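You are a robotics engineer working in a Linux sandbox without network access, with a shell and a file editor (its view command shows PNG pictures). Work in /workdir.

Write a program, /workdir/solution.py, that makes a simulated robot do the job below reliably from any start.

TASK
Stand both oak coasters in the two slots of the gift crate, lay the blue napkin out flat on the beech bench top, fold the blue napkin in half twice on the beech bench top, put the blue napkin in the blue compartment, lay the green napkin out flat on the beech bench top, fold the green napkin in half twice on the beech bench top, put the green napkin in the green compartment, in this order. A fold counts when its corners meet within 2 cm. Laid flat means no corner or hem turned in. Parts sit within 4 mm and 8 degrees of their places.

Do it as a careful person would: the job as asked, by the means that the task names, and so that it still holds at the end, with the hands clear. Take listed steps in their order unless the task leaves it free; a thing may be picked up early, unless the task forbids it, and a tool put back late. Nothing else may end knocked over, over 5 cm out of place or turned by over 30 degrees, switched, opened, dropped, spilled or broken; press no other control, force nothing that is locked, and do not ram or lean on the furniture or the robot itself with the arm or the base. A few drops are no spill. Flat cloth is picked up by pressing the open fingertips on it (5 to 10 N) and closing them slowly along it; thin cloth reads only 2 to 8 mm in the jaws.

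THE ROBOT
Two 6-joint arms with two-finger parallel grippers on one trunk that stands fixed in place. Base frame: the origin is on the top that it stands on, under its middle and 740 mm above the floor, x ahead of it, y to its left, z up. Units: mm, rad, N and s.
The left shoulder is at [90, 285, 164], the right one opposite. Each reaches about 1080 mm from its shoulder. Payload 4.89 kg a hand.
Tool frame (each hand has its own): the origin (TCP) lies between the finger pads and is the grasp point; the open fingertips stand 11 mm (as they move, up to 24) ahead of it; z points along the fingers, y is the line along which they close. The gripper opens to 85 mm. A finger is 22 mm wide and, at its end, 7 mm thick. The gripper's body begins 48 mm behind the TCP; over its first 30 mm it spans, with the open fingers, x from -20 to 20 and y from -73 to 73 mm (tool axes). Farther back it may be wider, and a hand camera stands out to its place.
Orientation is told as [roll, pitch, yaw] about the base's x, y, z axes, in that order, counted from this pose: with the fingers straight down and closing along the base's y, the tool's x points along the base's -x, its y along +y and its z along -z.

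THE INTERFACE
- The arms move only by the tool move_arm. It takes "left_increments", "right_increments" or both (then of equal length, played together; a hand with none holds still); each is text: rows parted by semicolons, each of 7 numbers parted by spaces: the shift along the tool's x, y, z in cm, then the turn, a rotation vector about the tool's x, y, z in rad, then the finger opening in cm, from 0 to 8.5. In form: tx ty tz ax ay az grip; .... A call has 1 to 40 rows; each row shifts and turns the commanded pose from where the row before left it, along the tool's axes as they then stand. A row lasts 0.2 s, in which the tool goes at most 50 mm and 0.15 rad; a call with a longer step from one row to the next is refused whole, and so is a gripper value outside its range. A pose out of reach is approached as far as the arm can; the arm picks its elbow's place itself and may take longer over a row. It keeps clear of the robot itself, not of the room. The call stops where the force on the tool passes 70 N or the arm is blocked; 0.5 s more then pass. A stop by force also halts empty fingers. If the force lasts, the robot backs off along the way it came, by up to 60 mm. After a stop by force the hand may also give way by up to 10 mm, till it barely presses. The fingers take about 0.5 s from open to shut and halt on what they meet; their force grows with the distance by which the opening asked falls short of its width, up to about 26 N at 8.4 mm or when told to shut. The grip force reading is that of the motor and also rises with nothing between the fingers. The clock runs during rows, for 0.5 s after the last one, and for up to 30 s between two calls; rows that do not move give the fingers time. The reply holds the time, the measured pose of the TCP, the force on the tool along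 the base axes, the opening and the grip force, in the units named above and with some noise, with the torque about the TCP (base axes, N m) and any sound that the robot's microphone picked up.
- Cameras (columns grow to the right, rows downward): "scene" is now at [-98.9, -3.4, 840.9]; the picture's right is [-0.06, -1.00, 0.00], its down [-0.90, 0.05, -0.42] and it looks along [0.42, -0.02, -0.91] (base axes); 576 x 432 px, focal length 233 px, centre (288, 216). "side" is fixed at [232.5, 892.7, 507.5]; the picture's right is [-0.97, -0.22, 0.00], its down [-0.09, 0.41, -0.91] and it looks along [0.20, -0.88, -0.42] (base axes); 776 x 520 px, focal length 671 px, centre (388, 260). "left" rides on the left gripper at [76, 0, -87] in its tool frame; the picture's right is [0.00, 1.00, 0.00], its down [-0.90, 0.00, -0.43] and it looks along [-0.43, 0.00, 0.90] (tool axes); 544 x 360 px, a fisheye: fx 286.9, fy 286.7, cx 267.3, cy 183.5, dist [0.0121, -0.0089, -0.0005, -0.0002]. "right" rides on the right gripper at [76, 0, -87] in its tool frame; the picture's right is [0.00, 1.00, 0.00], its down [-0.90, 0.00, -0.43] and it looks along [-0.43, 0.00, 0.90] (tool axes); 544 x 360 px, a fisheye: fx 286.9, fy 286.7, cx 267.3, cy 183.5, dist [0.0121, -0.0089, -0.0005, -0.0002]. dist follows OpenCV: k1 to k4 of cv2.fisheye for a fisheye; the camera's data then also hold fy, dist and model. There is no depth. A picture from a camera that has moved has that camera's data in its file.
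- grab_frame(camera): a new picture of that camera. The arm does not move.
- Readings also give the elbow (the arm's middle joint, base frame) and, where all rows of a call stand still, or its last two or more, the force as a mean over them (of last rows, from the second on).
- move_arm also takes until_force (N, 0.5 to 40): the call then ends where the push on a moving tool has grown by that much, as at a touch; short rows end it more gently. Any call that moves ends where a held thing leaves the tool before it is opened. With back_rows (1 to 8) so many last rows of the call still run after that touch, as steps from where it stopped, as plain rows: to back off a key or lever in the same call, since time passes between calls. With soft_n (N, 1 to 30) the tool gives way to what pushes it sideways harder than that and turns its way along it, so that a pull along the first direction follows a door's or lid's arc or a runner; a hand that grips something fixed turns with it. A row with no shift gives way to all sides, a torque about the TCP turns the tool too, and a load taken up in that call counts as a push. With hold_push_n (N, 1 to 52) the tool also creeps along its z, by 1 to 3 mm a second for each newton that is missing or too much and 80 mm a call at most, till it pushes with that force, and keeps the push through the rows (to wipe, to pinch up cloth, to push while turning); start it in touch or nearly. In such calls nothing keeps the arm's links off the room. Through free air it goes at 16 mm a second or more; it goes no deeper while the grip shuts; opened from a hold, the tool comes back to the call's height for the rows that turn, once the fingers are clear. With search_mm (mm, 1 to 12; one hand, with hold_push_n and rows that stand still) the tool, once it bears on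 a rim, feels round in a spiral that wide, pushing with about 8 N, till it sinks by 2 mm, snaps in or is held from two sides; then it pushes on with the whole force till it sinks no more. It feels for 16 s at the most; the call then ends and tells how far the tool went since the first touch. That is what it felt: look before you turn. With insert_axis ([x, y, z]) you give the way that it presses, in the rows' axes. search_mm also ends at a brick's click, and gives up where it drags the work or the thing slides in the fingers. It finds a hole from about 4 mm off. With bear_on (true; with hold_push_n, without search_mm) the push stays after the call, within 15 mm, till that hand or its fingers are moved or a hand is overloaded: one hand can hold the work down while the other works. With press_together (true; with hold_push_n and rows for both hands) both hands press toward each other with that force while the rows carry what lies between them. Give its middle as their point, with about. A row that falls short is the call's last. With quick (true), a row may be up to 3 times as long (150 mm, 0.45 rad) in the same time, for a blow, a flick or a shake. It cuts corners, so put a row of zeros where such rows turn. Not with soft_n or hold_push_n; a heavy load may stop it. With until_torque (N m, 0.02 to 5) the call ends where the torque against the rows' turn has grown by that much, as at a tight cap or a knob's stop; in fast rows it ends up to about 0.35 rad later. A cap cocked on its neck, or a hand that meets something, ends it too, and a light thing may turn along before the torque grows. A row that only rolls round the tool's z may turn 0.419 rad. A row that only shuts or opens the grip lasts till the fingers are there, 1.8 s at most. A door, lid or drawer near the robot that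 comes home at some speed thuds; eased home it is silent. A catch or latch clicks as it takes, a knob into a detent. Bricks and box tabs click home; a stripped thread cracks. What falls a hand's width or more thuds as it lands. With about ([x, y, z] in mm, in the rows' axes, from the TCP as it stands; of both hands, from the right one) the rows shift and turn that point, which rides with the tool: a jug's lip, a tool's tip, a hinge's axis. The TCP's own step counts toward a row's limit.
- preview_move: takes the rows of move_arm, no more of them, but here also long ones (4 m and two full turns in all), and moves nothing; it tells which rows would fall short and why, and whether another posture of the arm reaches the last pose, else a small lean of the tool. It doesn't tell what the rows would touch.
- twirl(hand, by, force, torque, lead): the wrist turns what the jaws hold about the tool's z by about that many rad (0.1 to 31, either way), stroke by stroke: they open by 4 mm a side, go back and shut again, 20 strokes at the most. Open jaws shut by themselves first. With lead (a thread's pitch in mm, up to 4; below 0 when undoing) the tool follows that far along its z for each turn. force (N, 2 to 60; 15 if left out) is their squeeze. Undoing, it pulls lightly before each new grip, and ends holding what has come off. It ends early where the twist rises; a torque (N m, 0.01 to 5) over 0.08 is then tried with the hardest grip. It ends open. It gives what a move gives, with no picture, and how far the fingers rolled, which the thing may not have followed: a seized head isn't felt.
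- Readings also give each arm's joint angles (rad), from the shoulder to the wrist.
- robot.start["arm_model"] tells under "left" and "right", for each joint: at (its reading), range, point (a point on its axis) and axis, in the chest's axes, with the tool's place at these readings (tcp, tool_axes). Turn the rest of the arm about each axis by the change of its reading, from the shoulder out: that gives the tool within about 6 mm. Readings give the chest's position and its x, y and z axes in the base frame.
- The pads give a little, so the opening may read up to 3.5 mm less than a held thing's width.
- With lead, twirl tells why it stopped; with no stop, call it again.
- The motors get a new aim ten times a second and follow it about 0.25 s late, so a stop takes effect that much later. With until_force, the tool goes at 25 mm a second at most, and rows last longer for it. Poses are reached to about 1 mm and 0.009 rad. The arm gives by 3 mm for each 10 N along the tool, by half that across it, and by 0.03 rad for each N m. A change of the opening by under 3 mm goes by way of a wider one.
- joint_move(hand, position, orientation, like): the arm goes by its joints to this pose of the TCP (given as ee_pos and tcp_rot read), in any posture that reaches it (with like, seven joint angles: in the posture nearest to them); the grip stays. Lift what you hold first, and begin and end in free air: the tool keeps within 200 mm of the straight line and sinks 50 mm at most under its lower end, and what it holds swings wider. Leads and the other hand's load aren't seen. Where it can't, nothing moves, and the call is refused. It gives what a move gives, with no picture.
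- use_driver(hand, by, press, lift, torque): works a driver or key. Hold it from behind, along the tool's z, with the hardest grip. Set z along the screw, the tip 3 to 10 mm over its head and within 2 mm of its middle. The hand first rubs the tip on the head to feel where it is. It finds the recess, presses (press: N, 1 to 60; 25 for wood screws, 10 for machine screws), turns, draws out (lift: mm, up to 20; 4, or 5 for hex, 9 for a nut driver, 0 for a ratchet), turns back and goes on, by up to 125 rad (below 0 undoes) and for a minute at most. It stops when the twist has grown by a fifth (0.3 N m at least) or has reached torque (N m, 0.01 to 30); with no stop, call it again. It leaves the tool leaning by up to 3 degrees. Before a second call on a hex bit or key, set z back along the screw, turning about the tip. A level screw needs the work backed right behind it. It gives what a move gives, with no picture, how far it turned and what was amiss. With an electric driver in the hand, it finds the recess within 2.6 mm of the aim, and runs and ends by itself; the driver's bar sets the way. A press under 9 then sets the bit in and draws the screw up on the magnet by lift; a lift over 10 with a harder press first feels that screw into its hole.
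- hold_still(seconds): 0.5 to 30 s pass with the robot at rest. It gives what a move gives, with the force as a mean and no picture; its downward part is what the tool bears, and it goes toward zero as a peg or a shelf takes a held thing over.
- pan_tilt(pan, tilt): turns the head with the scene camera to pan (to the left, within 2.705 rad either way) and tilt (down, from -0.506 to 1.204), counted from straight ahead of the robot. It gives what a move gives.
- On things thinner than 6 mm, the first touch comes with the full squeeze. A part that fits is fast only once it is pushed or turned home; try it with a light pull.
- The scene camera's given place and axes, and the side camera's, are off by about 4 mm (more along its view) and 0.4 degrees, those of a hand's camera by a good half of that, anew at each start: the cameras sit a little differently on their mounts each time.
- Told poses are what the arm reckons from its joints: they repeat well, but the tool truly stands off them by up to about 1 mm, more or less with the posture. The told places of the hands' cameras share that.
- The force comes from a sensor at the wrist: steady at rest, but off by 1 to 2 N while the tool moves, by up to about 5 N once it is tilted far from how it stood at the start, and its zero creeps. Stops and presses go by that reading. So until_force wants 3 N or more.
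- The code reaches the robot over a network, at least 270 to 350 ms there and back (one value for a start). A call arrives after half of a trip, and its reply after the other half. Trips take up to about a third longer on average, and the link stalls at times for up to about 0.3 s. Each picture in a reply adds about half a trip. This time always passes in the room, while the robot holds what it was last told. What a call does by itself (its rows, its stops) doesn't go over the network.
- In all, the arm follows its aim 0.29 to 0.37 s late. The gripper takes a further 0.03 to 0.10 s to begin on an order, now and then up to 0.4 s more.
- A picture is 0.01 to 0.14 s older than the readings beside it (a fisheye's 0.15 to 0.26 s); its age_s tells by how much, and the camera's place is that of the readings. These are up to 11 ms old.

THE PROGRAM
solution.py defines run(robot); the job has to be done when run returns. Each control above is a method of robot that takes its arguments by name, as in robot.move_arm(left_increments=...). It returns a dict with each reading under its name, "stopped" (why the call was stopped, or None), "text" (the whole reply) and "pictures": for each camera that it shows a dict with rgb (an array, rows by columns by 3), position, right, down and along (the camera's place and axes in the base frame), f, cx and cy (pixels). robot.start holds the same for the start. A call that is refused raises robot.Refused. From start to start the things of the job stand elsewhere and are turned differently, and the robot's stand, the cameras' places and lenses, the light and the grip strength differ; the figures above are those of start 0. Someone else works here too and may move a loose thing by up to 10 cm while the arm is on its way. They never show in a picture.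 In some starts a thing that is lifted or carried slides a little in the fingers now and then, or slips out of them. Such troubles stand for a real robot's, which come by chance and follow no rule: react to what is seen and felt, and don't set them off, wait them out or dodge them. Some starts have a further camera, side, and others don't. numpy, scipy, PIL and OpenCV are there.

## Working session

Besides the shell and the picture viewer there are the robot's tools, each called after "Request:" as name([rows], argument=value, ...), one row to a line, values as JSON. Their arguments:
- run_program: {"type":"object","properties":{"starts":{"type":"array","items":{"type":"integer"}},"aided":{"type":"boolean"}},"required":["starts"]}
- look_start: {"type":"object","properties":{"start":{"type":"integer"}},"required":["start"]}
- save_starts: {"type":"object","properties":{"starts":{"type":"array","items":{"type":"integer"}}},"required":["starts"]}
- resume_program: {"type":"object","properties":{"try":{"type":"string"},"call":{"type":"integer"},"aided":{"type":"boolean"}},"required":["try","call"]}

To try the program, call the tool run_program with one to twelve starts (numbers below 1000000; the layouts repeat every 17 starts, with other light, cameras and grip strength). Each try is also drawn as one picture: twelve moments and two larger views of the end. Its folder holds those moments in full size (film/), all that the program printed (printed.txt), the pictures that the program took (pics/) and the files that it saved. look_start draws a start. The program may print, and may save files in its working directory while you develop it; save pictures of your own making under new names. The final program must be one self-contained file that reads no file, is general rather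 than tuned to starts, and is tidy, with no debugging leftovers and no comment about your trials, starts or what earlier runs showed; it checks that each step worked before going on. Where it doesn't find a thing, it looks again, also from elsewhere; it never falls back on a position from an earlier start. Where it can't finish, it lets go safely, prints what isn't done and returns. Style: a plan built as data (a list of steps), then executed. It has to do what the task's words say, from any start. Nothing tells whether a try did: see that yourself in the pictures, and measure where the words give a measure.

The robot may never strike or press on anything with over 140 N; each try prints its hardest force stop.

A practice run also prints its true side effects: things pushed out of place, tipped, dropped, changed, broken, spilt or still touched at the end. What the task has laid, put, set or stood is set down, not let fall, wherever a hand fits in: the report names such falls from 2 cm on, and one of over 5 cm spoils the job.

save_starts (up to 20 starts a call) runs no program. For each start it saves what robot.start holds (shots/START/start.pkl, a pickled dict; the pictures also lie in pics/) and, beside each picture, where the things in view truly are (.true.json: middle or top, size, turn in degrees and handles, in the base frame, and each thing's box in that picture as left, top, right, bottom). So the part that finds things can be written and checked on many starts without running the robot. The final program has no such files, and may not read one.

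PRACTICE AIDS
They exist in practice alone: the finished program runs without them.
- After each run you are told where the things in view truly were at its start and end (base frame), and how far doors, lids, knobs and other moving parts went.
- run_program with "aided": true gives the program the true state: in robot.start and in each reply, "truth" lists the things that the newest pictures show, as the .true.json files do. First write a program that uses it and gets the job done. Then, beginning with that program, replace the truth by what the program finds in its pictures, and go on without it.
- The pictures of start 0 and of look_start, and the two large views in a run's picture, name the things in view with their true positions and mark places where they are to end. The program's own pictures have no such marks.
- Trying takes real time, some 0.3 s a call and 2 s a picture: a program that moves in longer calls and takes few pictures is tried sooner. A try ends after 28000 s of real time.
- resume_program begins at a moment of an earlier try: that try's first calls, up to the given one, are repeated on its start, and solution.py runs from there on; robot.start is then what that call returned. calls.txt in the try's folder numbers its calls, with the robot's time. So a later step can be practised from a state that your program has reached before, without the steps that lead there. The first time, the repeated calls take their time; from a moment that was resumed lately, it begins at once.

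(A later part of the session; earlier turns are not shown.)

```bash
cd /workdir && cat src/napkin.py | sed -n 1,330p
```

```text
from bench import *  #src
# ---------------------------------------------------------------- handling cloth

CLOTH_HOLD = 0.3  # the least opening that tells of cloth in the jaws
HEM_DEPTH = 32.0  # how far from a hem it is pinched, so that both fingers land on the cloth
END_DEPTH = 45.0  # how much of a halved napkin's end is pinched to fold it again
OVERSHOOT = 10.0  # how far that end is carried past the other one; its crease draws it back
FOLD_DEPTH = 43.0  # how much of a twice folded napkin is pinched to carry it
LOOSE_GRIP = 7.0  # the opening at which the jaws hold all its layers and squeeze none of them out

# A place to pinch: the point between the fingertips, the way into the cloth, the tool's yaw and how it leans aside.
Grip = namedtuple("Grip", "point inward yaw splay", defaults=[np.zeros(2)])


def fingers_at(grip, shift, height, opening, lean=np.zeros(2)):
    """The pose with the fingertips over a grip's point plus a shift, their lowest edge at height, leaning that way."""
    axes = turned(grip.yaw)
    for way in (grip.splay, lean):
        axes = Rotation.from_rotvec(np.cross(UP, np.r_[way, 0])).as_matrix() @ axes
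    height += np.abs(axes[2, :2]) @ [11, opening / 2 + 7]
    return Pose(np.r_[grip.point + shift, height] - axes[:, 2] * tip_ahead(opening), axes, opening)


def pressing_rows(poses):
    """Rows that change only the opening take seconds each; a slight shift along the fingers' edge keeps them short."""
    return [pose.but(by=pose.axes[:, 0] * 1.1 * (i % 2)) for i, pose in enumerate(poses)]


def hem_grips(a, b):
    """Grips for both hands near the ends of the hem from a to b, which has the cloth on its left; the nearer first."""
    along = unit(b - a)
    inward, yaw = left_of(along), nearest_angle(bearing(along), 0, np.pi)
    ends = sorted([a + 20 * along + HEM_DEPTH * inward, b - 20 * along + HEM_DEPTH * inward], key=lambda end: end @ heading(yaw))
    return {hand: Grip(end, inward, yaw) for hand, end in zip(HANDS if yaw < 0 else HANDS[::-1], ends)}


class ClothMoves:
    """The ways in which the hands pick cloth up, carry it and lay it down."""

    def __init__(self, bench):
        self.bench, self.arms = bench, bench.arms

    def grips_now(self, hands, inward):
        aim = self.arms.aim
        return {hand: Grip(aim[hand].fingertips()[:2], inward, aim[hand].yaw(hand)) for hand in hands}

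    def press_through(self, legs, press):
        """Goes through the legs, a row each, with the fingertips pressed on the bench."""
        self.arms.play({hand: pressing_rows([leg[hand] for leg in legs]) for hand in legs[0]}, hold_push_n=press)

    def pinch(self, grips, opening=40.0, press=7.0, level=0.0, clear=14.0, slide=0.0, drop=0.0, shut=0.0, twice=False):
        """Presses the open fingertips on the cloth and shuts them; with slide 1, the inner one keeps its place.

        The outer fingertip stands lower by drop. A second stroke gathers a lower layer that lagged in the first.
        """
        arms = self.arms

        def at(height, gap=opening, drop=drop):
            lean = drop / (max(gap, 12) + 7)
            return {hand: fingers_at(grip, grip.inward * slide * (opening - gap) / 2, height, gap, -grip.inward * lean)
                    for hand, grip in grips.items()}

        arms.route(at(125), at(level + 4 + clear))
        arms.move(at(level + 4), step=5, until_force=8)
        height = level + 4 + max(arms.aim[hand].pos[2] - pose.pos[2] for hand, pose in at(level + 4).items())
        gaps = [opening] * 7 + list(np.linspace(opening, shut, 9)) + [shut] * 2
        self.press_through([at(height, gap) for gap in gaps], press)
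        if twice:
            say(arms, "stroke1", COLOUR[0], grips)  #dev
            arms.move(*[at(level + rise, gap) for rise, gap in ((4, 0), (6, 6), (7.5, 10))], at(level + 7), step=4)
            say(arms, "reopened", COLOUR[0], grips)  #dev
            self.press_through([at(level + 3, gap, drop + 0.8) for gap in gaps], press)
        say(arms, "pinched", COLOUR[0], grips)  #dev
        arms.holding = {hand: CLOTH_HOLD for hand in grips if arms.opening(hand) > CLOTH_HOLD}
        return len(arms.holding) == len(grips)

    def unpinch(self, grips, opening=44.0, slide=0.0, level=0.0, drop=0.0):
        """Presses the fingertips down and opens them, which draws the cloth between them flat."""
        shut = min(self.arms.aim[hand].grip for hand in grips)

        def at(gap):
            lean = drop / (max(gap, 30) + 7)
            return {hand: fingers_at(grip, -grip.inward * slide * gap / 2, level + 4, gap, grip.inward * lean)
                    for hand, grip in grips.items()}

        self.arms.holding.clear()
        self.arms.move(at(shut), step=8)
        self.press_through([at(gap) for gap in [shut] * 5 + list(np.linspace(shut, opening, 12)) + [opening] * 2], 4)
        say(self.arms, "unpinched", COLOUR[0], grips)  #dev
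        self.lift_off(grips)

    def stroke_out(self, hand, grip, reach):
        """Pins the cloth with one finger and sweeps the other one out over a corner that is turned in."""
        self.arms.route({hand: fingers_at(grip, 0, 130, 0), OTHER[hand]: parked(OTHER[hand])}, {hand: fingers_at(grip, 0, 25, 0)})
        self.unpinch({hand: grip}, reach, slide=1.0, drop=0.8)

    def lift_off(self, hands):
        aim = self.arms.aim
        self.arms.move({hand: aim[hand].but(by=15 * UP) for hand in hands}, step=5)
        self.arms.route({hand: aim[hand].but(z=130) for hand in hands})

    def stretch(self, left, right, skew):
        """Presses a hand on each of two opposite hems and draws them apart, and askew, till the cloth between lies smooth."""
        out, slack = unit(left - right), max(SIDE - length(left - right), 0)
        cramped = [max(290 - length(point - ARM_BASE[hand]), 0) for hand, point in zip(HANDS, (left, right))]
        lean = out * (cramped[1] - cramped[0]) / 220
        grips = {"left": Grip(left - 4 * out, -out, bearing(-out), lean),
                 "right": Grip(right + 4 * out, out, bearing(out), lean)}
        pull = out * (slack / 2 + 5) + skew / 2

        def at(part, height):
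            return {hand: fingers_at(grip, OUTWARD[hand] * pull * part, height, 50) for hand, grip in grips.items()}

        self.arms.route(at(0, 110), at(0, 25))
        self.arms.move(at(0, 4), step=7)
        self.press_through([at(part, 4) for part in np.clip(np.arange(-5, 10) / 7, 0, 1)], 5)
        self.lift_off(HANDS)

    def release(self, hands, way):
        """Lets go, and strokes the cloth that stood in the jaws down along way with the trailing finger."""
        grips = self.grips_now(hands, -way)

        def at(gone, height, gap):
            return {hand: fingers_at(grip, way * gone, height, gap) for hand, grip in grips.items()}

        self.arms.holding.clear()
        self.arms.move(at(1, 8, 12), at(2, 8, 24), at(4, 7, 32), at(14, 5, 32), at(35, 4, 32), at(33, 30, 32), step=9)
        self.arms.route(at(10, 110, 50))

    def draw_taut(self, most):
        """Moves the hands apart till the cloth between them pulls."""
        aim = self.arms.aim
        out = unit((aim["left"].pos - aim["right"].pos) * [1, 1, 0])
        self.arms.move({hand: aim[hand].but(by=out * OUTWARD[hand] * most / 2) for hand in HANDS}, step=3, until_force=3)
        say(self.arms, "taut", COLOUR[0])  #dev

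    def hang(self, holder):
        """Holds the napkin up in front of the other hand."""
        arms, taker = self.arms, OTHER[holder]
        middle = mid_yaw(holder, hang_pose(holder).pos)
        high = hang_pose(holder, np.clip(arms.aim[holder].yaw(holder), middle - 2.7, middle + 2.7))
        arms.route({holder: arms.aim[holder].but(z=380)}, {holder: high, taker: halfway(taker)}, {taker: lookout(taker)})

    def scan(self, holder, colour):
        """Turns the hanging napkin before the other hand's camera; gives the points of its body."""
        arms, taker = self.arms, OTHER[holder]
        first = arms.aim[holder].yaw(holder)
        way = 1.0 if first < mid_yaw(holder, arms.aim[holder].pos) else -1.0
        shots = []
        for k in range(6):
            arms.route({holder: hang_pose(holder, first + way * k * np.pi / 6)})
            view, hold = self.bench.look(taker), arms.measured(holder)
            shots.append((view, silhouette(view, self.bench.backdrops[taker], colour),
                          hold.pos - TIP * UP, hold.yaw(holder)))
        return carve(shots)

    def take_hem(self, holder, body, face):
        """The other hand takes the hanging napkin by a hem, on the side that brings this face of it underneath."""
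        arms, taker, bite = self.arms, OTHER[holder], 25.0
        low = body[:, 2].min()
        tip = body[body[:, 2] < low + 6]
        tip = tip[np.linalg.norm(tip - tip[tip[:, 2].argmin()], axis=1) < 25].mean(0)[:2]

        def layer(rise):
            flat = body[np.abs(body[:, 2] - low - rise) < 4.5, :2]
            return flat[np.linalg.norm(flat - tip, axis=1) < 1.2 * rise + 15]

        rise = float(np.clip(-low - 205, 50, 80))
        cut, spine = layer(rise), tip * (1 + rise / low)
        if not len(cut) or not len(layer(40)):
            return False
        look = lookout(taker)
        ahead, axis = heading(look.yaw(taker)), fit_line(layer(40))[1]
        middle, now = mid_yaw(holder, arms.aim[holder].pos), arms.aim[holder].yaw(holder)
        options = []
        for out in (axis, -axis):
            reach = (cut - spine) @ out
            edge = cut[reach > reach.max() - bite].mean(0)
            edge += out * (reach.max() - 4 - (edge - spine) @ out)
            yaw = nearest_angle(bearing(-ahead) - bearing(out), middle)
            cost = abs(yaw - now) * 4 - min(reach.max(), 65) - 100 * OUTWARD[taker] * cross(out, face)
            cost += 1000 * (abs(yaw - middle) > 2.9)
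            options.append((cost, yaw, edge - out * bite))
        _, yaw, spot = min(options, key=lambda option: option[0])
        log("take: length %.0f" % -low, "tip", tip, "spot", spot, "costs", [round(o[0]) for o in options], "cross %.2f" % cross(axis, face))  #dev
        hold = hang_pose(holder, yaw)
        target = hold.fingertips() + spin(yaw) @ np.r_[spot, low + rise]
        grip = Pose(target - look.axes[:, 2] * (TIP - 4), look.axes, OPEN)
        ready = grip.but(by=-np.r_[ahead, 0] * ((grip.pos - look.pos)[:2] @ ahead))
        arms.route({holder: hold, taker: ready})
        arms.route({taker: grip}, step=25)
        arms.move({taker: grip.but(grip=0)})
        say(arms, "taken", COLOUR[0])  #dev
        if arms.opening(taker) > CLOTH_HOLD:
            arms.holding[taker] = CLOTH_HOLD
        else:
            arms.route({taker: look})
        return taker in arms.holding

    def spread_and_lay(self, holder):
        """Brings both hands level, draws the napkin taut and drags it on to the bench, toward the robot."""
        arms, taker, way = self.arms, OTHER[holder], heading(np.pi)
        span = length(arms.aim[holder].fingertips() - arms.aim[taker].fingertips()) - 30
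        places = {hand: [372, 20 * OUTWARD[holder] + span / 2 * OUTWARD[hand], 320] for hand in HANDS}
        yaws = {taker: -np.pi / 2 * OUTWARD[taker]}
        swung = arms.aim[holder].yaw(holder) + yaws[taker] - lookout(taker).yaw(taker)
        middle = mid_yaw(holder, places[holder])
        yaws[holder] = np.clip(swung, middle - 2.5, middle + 2.5)
        arms.route({hand: Pose(places[hand], turned(yaws[hand]), 0) for hand in HANDS}, step=35, turn=0.12)
        self.draw_taut(90)
        grips = self.grips_now(HANDS, -way)

        def at(gone, height):
            return {hand: fingers_at(grip, way * gone, height, 0) for hand, grip in grips.items()}

        arms.route(at(0, 225), step=35)
        arms.move(at(12, 200), at(65, 180), at(210, 35), at(235, 8), step=18)
        self.release(HANDS, way)
        return way

    def lay_by_hem(self, grips):
        """Lifts the napkin by the hem that is pinched and drags it on to the bench, along the crate."""
        arms = self.arms
        near, far = grips.values()
        middle, half = (near.point + far.point) / 2, length(far.point - near.point) / 2 - 4
        way = np.array([0.0, np.sign(cross(near.inward, heading(near.yaw)))])
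        goal = np.array([WORK_SPOT[0] - 3, -155 * way[1]])

        def swung(part, z):
            frame = Place(middle + (goal - middle) * part ** np.array([0.6, 2.0]), near.yaw * (1 - part))
            return {hand: Pose([*frame.at([x, 0]), z], turned(frame.yaw), 0) for hand, x in zip(grips, (-half, half))}

        arms.route(swung(0, 250), step=35)
        arms.move(*[swung(part, 265) for part in ramp(max(abs(near.yaw) / 0.13, length(goal - middle) / 25, 7))])
        self.draw_taut(30)
        taut = self.grips_now(HANDS, -way)

        def at(gone, height):
            return {hand: fingers_at(grip, way * gone, height, 0) for hand, grip in taut.items()}

        arms.move(at(0, 223), at(30, 203), at(110, 173), at(280, 40), at(298, 30), at(288, 4), step=16)
        say(arms, "down", COLOUR[0])  #dev
        self.unpinch(self.grips_now(HANDS, -way), slide=1.0)
        return way

    def drape(self, grips, path, level, lean):
        """Lays what hangs from the grips down along a path of (way gone, height, share of the lean); lets go."""
        def at(gone, height, share=1.0, gap=0.0):
            return {hand: fingers_at(grip, grip.inward * gone, level + height, gap, grip.inward * lean * share)
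                    for hand, grip in grips.items()}

        self.arms.route(at(*path[0]), step=20)
        say(self.arms, "lifted", COLOUR[0], grips)  #dev
        self.arms.move(*[at(*point) for point in path[1:]], at(0, 4.5), step=12)
        say(self.arms, "down", COLOUR[0], grips)  #dev
        self.arms.holding.clear()
        self.arms.move(at(1, 4, gap=12), at(3, 4, gap=24), at(3 + 40 * lean, 30, gap=28), step=8)
        self.arms.route(at(3 + 55 * lean, 125, 0, 40))

    def halve(self, grips, way):
        """Lifts the line that halves the napkin and lays both halves down together, dragging them that way."""
        self.arms.route({hand: fingers_at(grip, 0, 135, 0) for hand, grip in grips.items()}, step=20)
        near, far = grips.values()
        half = np.array([length(far.point - near.point) / 2, 0])
        ends = {hand: Grip(WORK_SPOT - [6, 0] + 42 * way + out, way, 0.0) for hand, out in zip(grips, (-half, half))}
        self.drape(ends, [(-205, 140, 0), (-195, 114, 0), (-110, 88, 0.33), (-30, 25, 1)], 0.0, 0.5)

    def turn_over(self, starts, ends, is_all_held):
        """Carries the pinched end of a napkin over to its other end and lets go; puts it back if a layer stays behind."""
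        def at(part, height, lean=0.0, gap=0.0, beyond=0.0):
            blend = {hand: Grip(*[a + (b - a) * part for a, b in zip(starts[hand], ends[hand])]) for hand in starts}
            return {hand: fingers_at(grip, grip.inward * beyond, height, gap, grip.inward * lean) for hand, grip in blend.items()}

        lean = 0.3
        self.arms.move(at(0.1, 25), at(0.35, 58), step=12)
        tell(self.arms, "raised")  #dev
        if not is_all_held():
            self.arms.move(at(0.08, 25), at(0, 10), step=12)
            self.unpinch(starts, END_DEPTH + 6, slide=1.0, level=1.0)
            raise Trouble("the lower layer did not come along")
        self.arms.move(at(0.6, 62, lean / 3), at(0.88, 34, lean), at(1, 12, lean), step=12)
        self.arms.holding.clear()
        self.arms.move(at(1, 14, lean, 8), at(1, 16, lean, 18), at(1, 48, lean, 18, 36 * lean), step=6)
        self.arms.route({hand: self.arms.aim[hand].but(z=130) for hand in starts})
        tell(self.arms, "released")  #dev

    def smooth_down(self, grips, reach):
        """Pins a folded napkin with one finger of each hand and sweeps the other ones out over its end."""
        self.arms.route(*[{hand: fingers_at(grip, 0, height, 0) for hand, grip in grips.items()} for height in (130, 30)])
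        self.unpinch(grips, reach, slide=1.0, level=5.0, drop=4.0)

    def carry(self, hand, start, end):
        """Lifts a folded napkin by the edge that is pinched and draws it down over the far rim of its compartment."""
        def at(grip, back, height):
            return {hand: fingers_at(grip, grip.inward * back, height, LOOSE_GRIP)}

        tail = SIDE / 2 + 2 - FOLD_DEPTH
        rim = tail + 27
        self.arms.move(at(start, 0, 3), at(start, 0, 8), at(start, 1, 15), at(start, 3, 25), step=6)
        self.arms.move(at(start, 25, 80), at(start, 45, 135), step=12)
        self.arms.route(at(start, 55, 225), at(end, rim + 54, 225), at(end, rim + 54, tail + 76), step=30)
        tell(self.arms, "hanging")  #dev
        path = [(rim + 50, RIM_TOP + tail - 5), (rim - 30, RIM_TOP + 0.62 * tail), (35, 48), (10, 22), (0, FLOOR_TOP + 7)]
        self.arms.move(*[at(end, *point) for point in path], step=12)
        tell(self.arms, "landed")  #dev
        self.unpinch({hand: end}, FOLD_DEPTH - 6, slide=1.0, level=FLOOR_TOP + 2)

    def set_down(self):
        """Lays whatever cloth is still held on the bench, with one hand."""
        arms = self.arms
        aloft = [hand for hand in arms.holding if arms.aim[hand].pos[2] > 70]
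        holder = max(aloft, key=lambda hand: arms.aim[hand].pos[2], default=None)
        arms.holding = {holder: CLOTH_HOLD} if holder else {}
        if holder:
            arms.park([OTHER[holder]])
            way = np.array([0.0, OUTWARD[holder]])
            grip = Grip(np.array([WORK_SPOT[0], 0.0]), -way, 0.0)
            arms.route({holder: arms.aim[holder].but(z=max(arms.aim[holder].pos[2], 380))},
                       {holder: fingers_at(grip, -140 * way, 355, 0)})
            arms.move(*[{holder: fingers_at(grip, way * y, z, 0)} for y, z in ((-120, 270), (120, 8))], step=20)
            self.release([holder], way)


# ---------------------------------------------------------------- the napkins

class Napkin:
    """One napkin on its way from a heap to its compartment."""

    def __init__(self, moves, colour):
        self.moves, self.bench, self.arms, self.colour = moves, moves.bench, moves.arms, colour
```

```bash
cd /workdir && cat src/napkin.py | sed -n 330,621p
```

```text
        self.moves, self.bench, self.arms, self.colour = moves, moves.bench, moves.arms, colour
        self.side = "left" if COMPARTMENT_Y[colour] > 0 else "right"
        self.outline = None  # as last seen; None once it may have moved
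        self.handled = False
        self.held_side = np.zeros(2)  # the side by which it was last laid down is a fold more often than a hem
        self.hem_lays = 0  # since it was last shaken out
        self.stretches = self.strokes = 0  # since it was last laid down
        self.folds = 0  # that it is known to have
        self.attempts = 0  # at folding it
        self.misses = []  # places where a pinch caught nothing

    def look_at(self, spot):
        """The patch of its colour that is nearest to a spot, seen from above that spot."""
        hand = "left" if spot[1] > -130 else "right"
        place = np.minimum(spot + [42, 0], [560, np.inf])
        place = ARM_BASE[hand] + unit(place - ARM_BASE[hand]) * max(length(place - ARM_BASE[hand]), 300)
        self.arms.route({hand: Pose([*place, 300], turned(0, 0.15), OPEN), OTHER[hand]: parked(OTHER[hand])})
        view = self.bench.look(hand)
        mask = colour_mask(view, self.colour, zoom=2)
        view.blank(mask, self.bench.compartment(self.colour), (COMPARTMENT + 4,) * 2, [RIM_TOP], zoom=2)
        found = [outline for outline in patches(view, mask, self.colour, 3.0)
                 if 60 < outline.middle[0] < 720 and abs(outline.middle[1] - self.bench.crate.middle[1]) < 600
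                 and min(length(outline.middle - base) for base in ARM_BASE.values()) > 170]
        return max(found, key=lambda outline: outline.depth(spot), default=None)

    def look_round(self, spot):
        for _ in range(3):
            outline = self.look_at(spot)
            if outline is None or length(outline.middle - spot) < 50:
                break
            spot = outline.middle
        return outline

    def find(self):
        beside = np.array([0, 280 * OUTWARD[self.side]])
        outline = self.look_round(WORK_SPOT if self.handled else self.bench.crate.at(beside))
        if outline is None:
            crate = self.bench.look_at_crate()
            outline = self.bench.contents(self.colour)
            for spot in (crate.at(beside), WORK_SPOT, crate.middle, crate.at(-beside)):
                outline = outline or self.look_round(spot)
        if outline is None:
            raise Trouble(f"the {self.colour} napkin is not to be seen")
        return outline

    def seen(self):
        if self.outline is None:
            COLOUR[0] = self.colour + " napkin"  #dev
            self.outline = self.find()
            q = self.outline.quad()  #dev
            say(self.arms, "seen area %.2f quad %s sides %s dents %s" % (self.outline.area / SIDE ** 2, q.round().astype(int).tolist(), side_lengths(q).round(), self.outline.dents(q).round()), COLOUR[0], [])  #dev
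        return self.outline

    def take_in_hand(self):
        """The outline to work by, which is out of date from then on."""
        outline, self.outline = self.seen(), None
        return outline

    def have_room(self, grips, opening=40.0):
        return all(self.bench.has_room(hand, grip.point, grip.yaw, opening) for hand, grip in grips.items())

    def pinch(self, grips, **options):
        """Pinches with each hand, or else smooths the pleats out again."""
        if not self.moves.pinch(grips, **options):
            self.misses += [grip.point for grip in grips.values()]
            self.moves.unpinch(grips)
            raise Trouble("the pinch did not catch the cloth")
        self.handled, self.folds, self.stretches, self.strokes, self.misses = True, 0, 0, 0, []

    def missed_near(self, point):
        return sum(length(point - miss) < 20 for miss in self.misses)

    # laying it out

    def best_tip(self, outline):
        """The hand and the grip for the most corner-like tip of the outline, or else for any part of the cloth."""
        places = [(corner.doubt + rank, corner.tip + corner.inward * inset, corner.inward, bearing(corner.inward) + turn)
                  for corner in outline.corners() for rank, inset, turn in ((0, 16, np.pi / 2), (0.7, 22, 0))]
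        inside = grid(*[np.arange(low, high, 15.0) for low, high in zip(outline.points.min(0), outline.points.max(0))])
        places += [(30 - outline.depth(point) / 5, point, unit(outline.middle - point), self.bench.crate.yaw + turn)
                   for point in inside.reshape(-1, 2) if outline.depth(point) > 6 for turn in (0, np.pi / 2)]
        options = []
        for cost, point, inward, across in places:
            for hand in HANDS:
                middle = mid_yaw(hand, point)
                for yaw in nearest_angle(across + np.array([0, np.pi]), middle):
                    worry = 10 * self.missed_near(point) + abs(yaw - middle) / 20 - OUTWARD[hand] * point[1] / 1000
                    options.append((cost + worry, hand, Grip(point, inward, yaw)))
        for _, hand, grip in sorted(options, key=lambda option: option[0]):
            if OUTWARD[hand] * grip.point[1] > -160 and self.have_room({hand: grip}):
                log("tip %.1f" % _, hand, grip.point, "yaw %.2f" % grip.yaw)  #dev
                return hand, grip
        raise Trouble(f"there is no room to pinch the {self.colour} napkin")

    def best_hem(self, outline, square):
        """Grips for the stretch of the outline that is most surely a free hem; None if none is sure enough."""
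        if square:
            corners = outline.quad()
            hems = [((dent + abs(SIDE - length(b - a)) / 2) / 5, a, b)
                    for dent, (a, b) in zip(outline.dents(corners), sides(corners))]
        else:
            hems = outline.hems()
        options = []
        for doubt, a, b in hems:
            grips = hem_grips(a, b)
            doubt += (3 if square else 12) * max(cross(self.held_side, unit(b - a)) - 0.5, 0)
            doubt += 1.5 * max(self.missed_near(grip.point) for grip in grips.values()) ** 2
            if doubt < 7.5 and self.have_room(grips):
                options.append((doubt, grips))
        log("hems", [(round(float(d), 1), [g.point.round().tolist() for g in gs.values()]) for d, gs in sorted(options, key=lambda o: o[0])[:2]], "square" * int(square), "lays", self.hem_lays)  #dev
        return min(options, key=lambda option: option[0])[1] if options else None

    def shake_out(self, outline):
        """Hangs the napkin up by a tip, takes a hem with the other hand and lays it down spread between the two."""
        holder, grip = self.best_tip(outline)
        self.arms.route({OTHER[holder]: parked(OTHER[holder])})
        self.pinch({holder: grip}, level=2.0, clear=60.0)
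        self.hem_lays = 0
        self.moves.hang(holder)
        upper_face = heading(bearing(grip.inward) - grip.yaw)
        for _ in range(3):
            body = self.moves.scan(holder, self.colour)
            if len(body) and self.moves.take_hem(holder, body, upper_face):
                self.held_side = self.moves.spread_and_lay(holder)
                return
        raise Trouble("the second hand did not catch the hanging napkin")

    def smooth(self, corners):
        """Stretches the napkin across its near and its far end, and pulls it square as it does so."""
        far_left, near_left, near_right, far_right = facing(corners, heading(np.pi / 2))
        along = unit(far_left + far_right - near_left - near_right)
        skew = along * ((far_right + near_right - far_left - near_left) @ along) / 2
        self.stretches += 1
        log("SMOOTH skew", skew)  #dev
        for part in (0.16, 0.84):
            self.moves.stretch(near_left + (far_left - near_left) * part, near_right + (far_right - near_right) * part, 0.4 * skew)

    def stroke_a_corner(self, outline):
        """Strokes out the corner that is turned in the most; tells whether there was one that a hand could reach."""
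        corners = outline.quad()
        for corner in sorted([corner for corner in corners if outline.depth(corner) < -7], key=outline.depth):
            inward = unit(corners.mean(0) - corner)
            depth = float(np.clip(20 - 2 * outline.depth(corner), 45, 95))
            point, reach = corner + inward * depth, min(depth, OPEN)
            middle = point - inward * reach / 2
            for hand in HANDS if point[1] > 0 else HANDS[::-1]:
                yaw = nearest_angle(bearing(inward) + np.pi / 2, mid_yaw(hand, point), np.pi)
                away = middle - ARM_BASE[hand]
                aside = left_of(inward) * np.sign(cross(inward, away)) * np.clip(280 - length(away), 0, 40) * 1.6
                if self.bench.has_room(hand, middle + aside, yaw, reach):
                    log("STROKE", hand, corner, "dent %.0f" % -outline.depth(corner), aside)  #dev
                    self.strokes += 1
                    self.moves.stroke_out(hand, Grip(point, inward, yaw, aside / 220), reach)
                    return True
        return False

    def open_up(self):
        """One round of laying out: smoothing it, laying it by a hem if one lies free, or else shaking it out."""
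        outline = self.take_in_hand()
        corners = outline.quad()
        spans = side_lengths(corners)
        square = outline.area > 0.76 * SIDE ** 2 and spans.min() > SIDE - 65 and spans.max() < SIDE + 20
        if square and self.hem_lays and self.is_squarely_placed(corners):
            if self.stretches and self.strokes < 2 and self.stroke_a_corner(outline):
                return
            if self.stretches < 2:
                return self.smooth(corners)
        grips = self.best_hem(outline, square) if self.hem_lays < 3 else None
        if grips is None:
            return self.shake_out(outline)
        self.pinch(grips)
        self.hem_lays += 1
        self.held_side = self.moves.lay_by_hem(grips)

    def is_squarely_placed(self, corners):
        grips = self.first_fold(corners)
        return abs(grips["left"].yaw) < 0.3 and abs(corners.mean(0)[1]) < 90 and self.have_room(grips)

    def is_flat(self):
        """Whether it lies smooth and square, with no corner or hem turned in."""
        outline = self.seen()
        corners, tips = outline.quad(), outline.tips()
        spans, diagonals = side_lengths(tips), np.linalg.norm(tips[:2] - tips[2:], axis=1)
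        lenience = 3 * (self.stretches > 1)
        log("flat? spans", spans, "diagonals", diagonals)  #dev
        return (self.stretches > 0 and spans.min() > SIDE - 11 - lenience and spans.max() < SIDE + 12
                and np.ptp(diagonals) < 15 + 3 * lenience and outline.area > 0.92 * SIDE ** 2
                and outline.dents(corners).max() < 8 + lenience and self.is_squarely_placed(corners))

    # folding it

    def open_hand(self):
        """The hand on whose side the hems meet in the first fold: the hem by which it was laid down goes underneath."""
        return "right" if self.held_side[1] > 0.5 else "left"

    def first_fold(self, corners):
        """Grips on the line that halves the flat napkin from near to far."""
        a, b, c, d = facing(corners, heading(np.pi / 2))
        near, far, hand = (b + c) / 2, (a + d) / 2, self.open_hand()
        along = unit(far - near)
        way, yaw = -OUTWARD[hand] * left_of(along), bearing(along)
        return {hand: Grip(near + 22 * along, way, yaw), OTHER[hand]: Grip(far - 22 * along, way, yaw)}

    def ends(self, corners):
        """The near and the far end of a napkin that has been folded, each as its open corner and its other one."""
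        far_right, far_left, near_left, near_right = facing(corners, heading(0))
        order = 1 if self.open_hand() == "left" else -1
        return (near_left, near_right)[::order], (far_left, far_right)[::order]

    def end_grips(self, end, depth, aside=0.0, apart=82.0):
        """Grips for both hands, side by side, that lie so far beyond an end; the one at the open corner first."""
        hand, out = self.open_hand(), unit(end[0] - end[1])
        ahead = -OUTWARD[hand] * left_of(out)
        first = end[0] + depth * ahead + (aside - 20) * out
        return {hand: Grip(first, ahead, bearing(-out), 0.12 * out),
                OTHER[hand]: Grip(first - apart * out, ahead, bearing(out), -0.22 * out)}

    def fold_once(self):
        grips = self.first_fold(self.take_in_hand().tips())
        self.attempts += 1
        order_corners(self); tell(self.arms, "flat")  #dev
        self.pinch(grips, opening=39.0, press=9.0)
        self.moves.halve(grips, np.array([0.0, -OUTWARD[self.open_hand()]]))
        self.folds = 1
        tell(self.arms, "halved")  #dev

    def is_all_held(self):
        """Whether no layer of the end that is raised lies behind on the bench."""
        hand = self.open_hand()
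        view, hold = self.bench.look(hand), self.arms.aim[hand].fingertips()[:2]
        behind = hold + grid(np.arange(-110.0, -20.0, 2.0), np.arange(-70.0, 71.0, 2.0))
        log("behind", 4 * view.sample(colour_mask(view, self.colour), behind, 5.0).sum())  #dev
        return 4 * view.sample(colour_mask(view, self.colour), behind, 5.0).sum() < 120

    def fold_again(self):
        near, far = self.ends(self.take_in_hand().tips())
        opening = END_DEPTH - 5
        log("near", near, "far", far)  #dev
        self.pinch(self.end_grips(near, END_DEPTH - opening / 2), opening=opening, press=8.0, level=1.0, slide=1.0, twice=True)
        self.moves.turn_over(self.end_grips(near, END_DEPTH), self.end_grips(far, OVERSHOOT - END_DEPTH, 2.0), self.is_all_held)
        grips = self.end_grips(far, OVERSHOOT - 88)
        self.moves.smooth_down({hand: grip._replace(inward=-grip.inward) for hand, grip in grips.items()}, 84.0)
        self.folds = 2
        tell(self.arms, "quartered")  #dev

    def leeway(self):
        """By how much a fold's outline may be off beyond the usual, once several attempts have creased the cloth."""
        return 3.0 * max(self.attempts - 2, 0)

    def is_halved(self):
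        if self.folds != 1:
            return False
        outline = self.seen()
        corners = facing(outline.quad(), heading(-np.pi / 2))
        shortfall = np.tile([SIDE, SIDE / 2], 2) - side_lengths(corners)
        excess = side_lengths(facing(outline.box(), heading(-np.pi / 2)))[:2] - [SIDE, SIDE / 2]
        log("halved?", shortfall, excess, outline.dents(corners))  #dev
        return max(shortfall.max() - 13, *(excess - [11, 6.5]), outline.dents(corners).max() - 10.5) < self.leeway()

    def is_quartered(self):
        if self.folds != 2:
            return False
        outline = self.seen()
        corners = outline.quad()
        excess = side_lengths(corners) - SIDE / 2
        log("quartered?", excess, outline.dents(corners))  #dev
        return max(-excess.min() - 8, excess.max() - 9, outline.dents(corners).max() - 9) < self.leeway()

    # putting it away

    def stow(self):
        """Takes the folded napkin by the middle of its last fold and lays it into its compartment."""
        hand, home = self.side, self.bench.compartment(self.colour)
        _, _, left, right = facing(self.take_in_hand().quad(), heading(0))
        inward, opening, yaw = left_of(unit(right - left)), FOLD_DEPTH + 10, -OUTWARD[hand] * np.pi / 2
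        grip = Grip((left + right) / 2 + (FOLD_DEPTH - opening / 2) * inward, inward, bearing(inward) + yaw)
        self.arms.route({OTHER[hand]: parked(OTHER[hand])})
        self.pinch({hand: grip}, opening=opening, press=9.0, clear=25.0, slide=1.0, drop=2.6, shut=LOOSE_GRIP)
        tell(self.arms, "regripped")  #dev
        start = grip._replace(point=grip.point + inward * (opening - LOOSE_GRIP) / 2)
        self.moves.carry(hand, start, Grip(home.at([FOLD_DEPTH - 70, 0]), heading(home.yaw), home.yaw + yaw))
        self.folds = 2
        tell(self.arms, "stowed")  #dev

    def is_stowed(self):
        """Whether it lies folded in its compartment, with nothing of it hanging over the rim."""
        self.bench.look_at_crate()
        if self.folds != 2 or self.bench.contents(self.colour) is None:
            return False
        if self.bench.overhang(self.colour) > 300:
            self.folds = 0
        return self.folds == 2
```

```bash
cd /workdir && cat src/motion.py src/bench.py
```

```text
from geo import *  #src
# ---------------------------------------------------------------- moving the arms

HANDS = ("left", "right")
OUTWARD = {"left": 1.0, "right": -1.0}
OTHER = {"left": "right", "right": "left"}
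ARM_BASE = {hand: np.array([60.0, 420.0 * OUTWARD[hand]]) for hand in HANDS}
FINGERS_DOWN = np.diag([-1.0, 1.0, -1.0])
OPEN = 85.0
TIP = 24.0  # how far the shut fingertips stand ahead of the TCP


def turned(yaw=0.0, pitch=0.0, roll=0.0):
    """Tool axes for an orientation as the robot tells it."""
    return Rotation.from_euler("xyz", [roll, pitch, yaw]).as_matrix() @ FINGERS_DOWN


def turn_between(a, b):
    return Rotation.from_matrix(a.T @ b).as_rotvec()


def tip_ahead(opening):
    """How far the fingertips stand ahead of the TCP."""
    return np.sqrt(56.8 ** 2 - (opening / 2 - 5.4) ** 2) - 32.0


def mid_yaw(hand, pos):
    """The yaw at which the last wrist joint is in the middle of its range, with the tool upright at pos."""
    reach = np.asarray(pos)[:2] - ARM_BASE[hand]
    return bearing(reach) + OUTWARD[hand] * np.arcsin(min(127.0 / length(reach), 1.0))


def ramp(rows):
    """Parts of a way, for a move that speeds up and slows down and needs so many rows at full speed."""
    speeds = np.ones(int(np.ceil(rows)) + 1)
    speeds[[0, -1]] = 0.5
    return np.cumsum(speeds) / speeds.sum()


class Pose:
    """A tool pose with a finger opening."""

    def __init__(self, pos, axes, grip):
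        self.pos, self.axes, self.grip = np.array(pos, float), axes, float(grip)

    def but(self, by=0.0, z=None, axes=None, grip=None):
        new = Pose(self.pos + by, self.axes if axes is None else axes, self.grip if grip is None else grip)
        if z is not None:
            new.pos[2] = z
        return new

    def spun(self, angle):
        return self.but(axes=spin(angle) @ self.axes)

    def toward(self, other, part):
        turn = Rotation.from_rotvec(turn_between(self.axes, other.axes) * part).as_matrix()
        return Pose(self.pos + (other.pos - self.pos) * part, self.axes @ turn,
                    self.grip + (other.grip - self.grip) * part)

    def yaw(self, hand):
        """The yaw, unwrapped to lie within the range of that hand's wrist."""
        return nearest_angle(bearing(-self.axes[:, 0]), mid_yaw(hand, self.pos))

    def fingertips(self):
        return self.pos + self.axes[:, 2] * tip_ahead(self.grip)


def parked(hand):
    return Pose([330, 290 * OUTWARD[hand], 300], turned(-0.8 * OUTWARD[hand]), OPEN)


def halfway(hand):
    """A pose between an upright tool and one that looks across to the other hand."""
    return Pose([330, 150 * OUTWARD[hand], 310], turned(-1.08 * OUTWARD[hand], -0.5), OPEN)


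def rows_text(start, poses):
    rows = []
    for pose in poses:
        shift = start.axes.T @ (pose.pos - start.pos) / 10
        values = [*shift, *turn_between(start.axes, pose.axes), np.clip(pose.grip, 0, OPEN) / 10]
        rows.append(" ".join(f"{value:.5f}" for value in values))
        start = pose
    return ";".join(rows)


def straight_tracks(start, goals, step, turn):
    """Even rows from the start poses to the goals."""
    count = int(np.ceil(max(max(length(goal.pos - start[hand].pos) / step, 1e-6,
                                length(turn_between(start[hand].axes, goal.axes)) / turn)
                            for hand, goal in goals.items())))
    return {hand: [start[hand].toward(goal, (i + 1) / count) for i in range(count)] for hand, goal in goals.items()}


def gentle_tracks(start, goals, step, turn):
    """Rows that begin and end slowly and turn each wrist the way round that its range allows."""
    ways, count = {}, 2
    for hand, goal in goals.items():
        swing = goal.yaw(hand) - start[hand].yaw(hand)
        unswung = goal.spun(-swing)
        ways[hand] = (unswung, swing)
        angle = np.hypot(swing, length(turn_between(start[hand].axes, unswung.axes)))
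        count = max(count, length(goal.pos - start[hand].pos) / step, angle / turn)
    return {hand: [start[hand].toward(unswung, part).spun(swing * part) for part in ramp(count)]
            for hand, (unswung, swing) in ways.items()}


class Arms:
    """Both arms, moved by absolute poses. A leg is a dict that gives a pose for each hand that moves."""

    def __init__(self, robot):
        self.robot, self.reply = robot, robot.start
        self.aim = {hand: self.measured(hand) for hand in HANDS}
        self.holding = {}  # for each hand that holds something, the opening below which it has lost it

    def opening(self, hand):
        return self.reply[hand + "_opening"]

    def measured(self, hand):
        roll, pitch, yaw = self.reply[hand + "_tcp_rot"]
        return Pose(self.reply[hand + "_ee_pos"], turned(yaw, pitch, roll), min(self.opening(hand), OPEN))

    def play(self, tracks, **options):
        """Sends one pose a row for each hand named; tells whether a touch that was watched for ended it."""
        count = len(next(iter(tracks.values())))
        for first in range(0, count, 40):
            part = {hand: track[first:first + 40] for hand, track in tracks.items()}
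            texts = {hand + "_increments": rows_text(self.aim[hand], part[hand]) for hand in part}
            self.reply = self.robot.move_arm(**texts, **options)
            stop = self.reply["stopped"]
            for hand in part:
                aim, now = part[hand][-1], self.measured(hand)
                astray = length(now.pos - aim.pos) > 8 or length(turn_between(now.axes, aim.axes)) > 0.05
                if astray and not stop and "hold_push_n" not in options: log("ASTRAY", hand, aim.pos, now.pos, self.reply["text"][:200])  #dev
                self.aim[hand] = now.but(grip=aim.grip) if stop or astray or "hold_push_n" in options else aim
            if stop and "until_force" not in options: log("STOP", stop)  #dev
            self.check_holds()
            if stop and "left the tool" in stop:
                done = first + int(re.search(r"\d+|$", stop).group() or 1)
                rest = [{hand: track[i] for hand, track in tracks.items()} for i in range(done, count)]
                return bool(rest) and self.move(*rest, **options)
            if stop and "until_force" not in options:
                raise Trouble(stop)
            if stop:
                return True
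        return False

    def check_holds(self):
        lost = [hand for hand, least in self.holding.items() if self.opening(hand) < least]
        for hand in lost:
            del self.holding[hand]
        if lost:
            raise Trouble(f"the {lost[0]} hand lost its hold")

    def follow(self, legs, make_tracks, step, turn, options):
        hands = [hand for hand in HANDS if any(hand in leg for leg in legs)]
        last, tracks = dict(self.aim), {hand: [] for hand in hands}
        for leg in legs:
            part = make_tracks(last, {hand: leg.get(hand, last[hand]) for hand in hands}, step, turn)
            for hand in hands:
                tracks[hand] += part[hand]
                last[hand] = part[hand][-1]
        return self.play(tracks, **options)

    def move(self, *legs, step=45.0, turn=0.14, **options):
        """Goes through the legs at an even pace of at most step mm a row."""
        return self.follow(legs, straight_tracks, step, turn, options)

    def route(self, *legs, step=45.0, turn=0.14, **options):
        """Goes through the legs and slows down at the end of each."""
        return self.follow(legs, gentle_tracks, step, turn, options)

    def park(self, hands=HANDS):
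        """Opens these hands a little, lifts them clear and takes them aside."""
        eased = {hand: self.aim[hand].but(grip=max(self.opening(hand), 18)) for hand in hands}
        lifted = {hand: pose.but(z=max(pose.pos[2], 220)) for hand, pose in eased.items()}
        upright = {hand: halfway(hand) for hand in hands if self.aim[hand].axes[2, 2] > -0.8}
        self.route(eased, lifted, upright, {hand: parked(hand) for hand in hands})
from motion import *  #src
from sight import *  #src
# ---------------------------------------------------------------- the bench

FLOOR_POINTS = grid(*[np.linspace(-60, 60, 41)] * 2)


def hang_pose(holder, yaw=0.0):
    """Where a hand holds a napkin up for the other one."""
    return Pose([345.0, 160.0 * OUTWARD[holder], 540.0], turned(yaw), 0)


def lookout(taker):
    """From where a hand looks at the napkin that the other one holds up."""
    yaw = halfway(taker).yaw(taker)
    return Pose([*(hang_pose(OTHER[taker]).pos[:2] - 175 * heading(yaw)), 315], turned(yaw, -1.15), OPEN)


class Bench:
    """What the cameras have told of the bench and the crate."""

    def __init__(self, arms):
        self.arms = arms
        self.camera_error = np.zeros(3)  # of the left hand's camera, in its tool's axes
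        self.camera_checked = False
        self.gains = {}  # of each hand's camera, against its colour cast
        self.crate = self.crate_view = None
        self.obstacles = []  # low things that the fingers keep off, each a place and half its size
        self.bare_floors = {}
        self.backdrops = {}

    def look(self, camera):
        view = View(self.arms.robot.grab_frame(camera=camera)["pictures"][camera])  #final
        view = snap(self.arms, camera)  #dev
        if camera == "left":
            view.pos -= self.arms.aim["left"].axes @ self.camera_error
        if camera in HANDS and self.gains.get(camera) is None and view.axes[2, 2] < -0.85:
            self.gains[camera] = white_balance(view)
            log("gains", camera, None if self.gains[camera] is None else self.gains[camera].round(2).tolist())  #dev
        if self.gains.get(camera) is not None:
            view.rgb = np.where(view.rgb.max(-1, keepdims=True) < 252, view.rgb * self.gains[camera], view.rgb)
        return view

    def search_crate(self):
        """The crate's rough place, as the head's camera sees it, or else the left hand's from high up."""
        for camera, pan in (("scene", None), ("scene", 0.0), ("left", None), ("scene", 0.5), ("scene", -0.5)):
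            aside = {hand: parked(hand).but(grip=self.arms.aim[hand].grip) for hand in HANDS}
            if camera == "left":
                self.arms.route(aside, {"left": Pose([480, -30, 380], turned(), aside["left"].grip)})
            if pan is not None:
                self.arms.route(aside)
                self.arms.robot.pan_tilt(pan=pan, tilt=1.15)
            crate = spot_crate(self.look(camera), Place([400, 0], 0), 400, degrees_within(180, 6))
            log("spot", crate.middle, crate.yaw, crate.score)  #dev
            if crate.score > 1.0:
                return crate
        raise Trouble("the crate is not to be seen")

    def look_at_crate(self, turn=0.0):
        """Finds the crate's exact place from above, with the left hand."""
        self.crate = self.crate or self.search_crate()
        for _ in range(4):
            guess, yaw = self.crate, self.crate.yaw + turn
            above = Pose([*(guess.middle + 15 * heading(yaw)), 200], turned(yaw), self.arms.aim["left"].grip)
            aside = parked("right").but(by=[0, min(guess.middle[1], 0), 0])
            self.arms.route({"left": above, "right": aside})
            self.crate_view = self.look("left")
            rough = spot_crate(self.crate_view, guess, 130, degrees_within(30, 5))
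            self.crate = measure_crate(self.crate_view, rough) if rough.score > 0.9 else self.search_crate()
            log("crate", self.crate.middle, "%.1f deg, scores %.2f %.2f" % (np.degrees(self.crate.yaw), rough.score, self.crate.score), "true", truth(self.arms, "plywood gift crate"))  #dev
            if rough.score > 0.9 and length(self.crate.middle - guess.middle) < 20:
                return self.crate
        raise Trouble("the crate could not be measured")

    def check_camera(self):
        """Finds how far the left hand's camera is off: its error turns with the hand, the crate does not."""
        from_behind, from_before = self.look_at_crate(-np.pi), self.look_at_crate()
        error = (from_before.middle - from_behind.middle) / 2
        log("camera error", error)  #dev
        if length(error) < 12:
            self.camera_error = self.arms.aim["left"].axes.T @ np.r_[error, 0]
            self.camera_checked = True

    def note_backgrounds(self):
        """Takes the pictures against which a napkin shows up later: in its compartment and hanging in the air."""
        self.look_at_crate()
        self.bare_floors = {colour: self.floor_brightness(colour) for colour in COMPARTMENT_Y}
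        for taker in HANDS:
            self.arms.route({OTHER[taker]: hang_pose(OTHER[taker]).but(grip=OPEN), taker: halfway(taker)},
                            {taker: lookout(taker)})
            self.backdrops[taker] = self.look(taker)
            self.arms.route({taker: halfway(taker)})
        self.arms.route({hand: parked(hand) for hand in HANDS})

    def crate_colour(self, xs, ys):
        """The colour of a part of the crate's top in the last look at it."""
        colours = self.crate_view.sample(log_colours(self.crate_view), self.crate.at(grid(xs, ys)), RIM_TOP)
        return np.median(colours, axis=(0, 1))

    def compartment(self, colour):
        return Place(self.crate.at([0, COMPARTMENT_Y[colour]]), self.crate.yaw)

    def floor_brightness(self, colour):
        points = self.compartment(colour).at(FLOOR_POINTS)
        return self.crate_view.sample(log_colours(self.crate_view)[..., 0], points, FLOOR_TOP + 4)

    def contents(self, colour):
        """An outline for cloth that darkens a compartment's floor in the last look at the crate; None if it is bare."""
        if np.median(self.floor_brightness(colour) - self.bare_floors[colour]) > -0.1:
            return None
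        corners = self.compartment(colour).at(np.array([[1, 1], [-1, 1], [-1, -1], [1, -1]]) * SIDE / 4)
        return Outline(np.vstack([np.linspace(a, b, 60) for a, b in sides(corners)]))

    def overhang(self, colour):
        """The area of cloth that lies on and just beyond a compartment's rim in the last look at the crate."""
        points = grid(*[np.arange(-130.0, 131.0, 2.0)] * 2)
        cloth = self.crate_view.sample(colour_mask(self.crate_view, colour), self.compartment(colour).at(points), RIM_TOP)
        return 4 * int(cloth[np.abs(points).max(-1) > COMPARTMENT + 5].sum())

    def has_room(self, hand, point, yaw, opening):
        """Whether an upright hand reaches down to a point, clear of the crate's walls and of the coasters."""
        frame = Place(point, yaw)
        fingers = frame.at(grid([-13, 13], np.linspace(-1, 1, 5) * (opening / 2 + 9)))
        body = frame.at([(-100, 0), (-76, -25), (-76, 25), (-50, 0), *grid([-20, 20], [-73, -36, 0, 36, 73]).reshape(-1, 2)])
        within = any(np.abs(self.compartment(colour).local(fingers)).max() < COMPARTMENT - 5 for colour in COMPARTMENT_Y)
        return (length(point - ARM_BASE[hand]) > 262 and 70 < point[0] < 660 and length(point) > 108
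                and OUTWARD[hand] * point[1] > -25 - 0.8 * point[0] and abs(yaw - mid_yaw(hand, point)) < 2.9
                and (within or self.crate.clearance(fingers, CRATE) > 4)
                and self.crate.clearance(body, (52, 30)) > 0
                and all(place.clearance(fingers, half) > 0 for place, half in self.obstacles))
```

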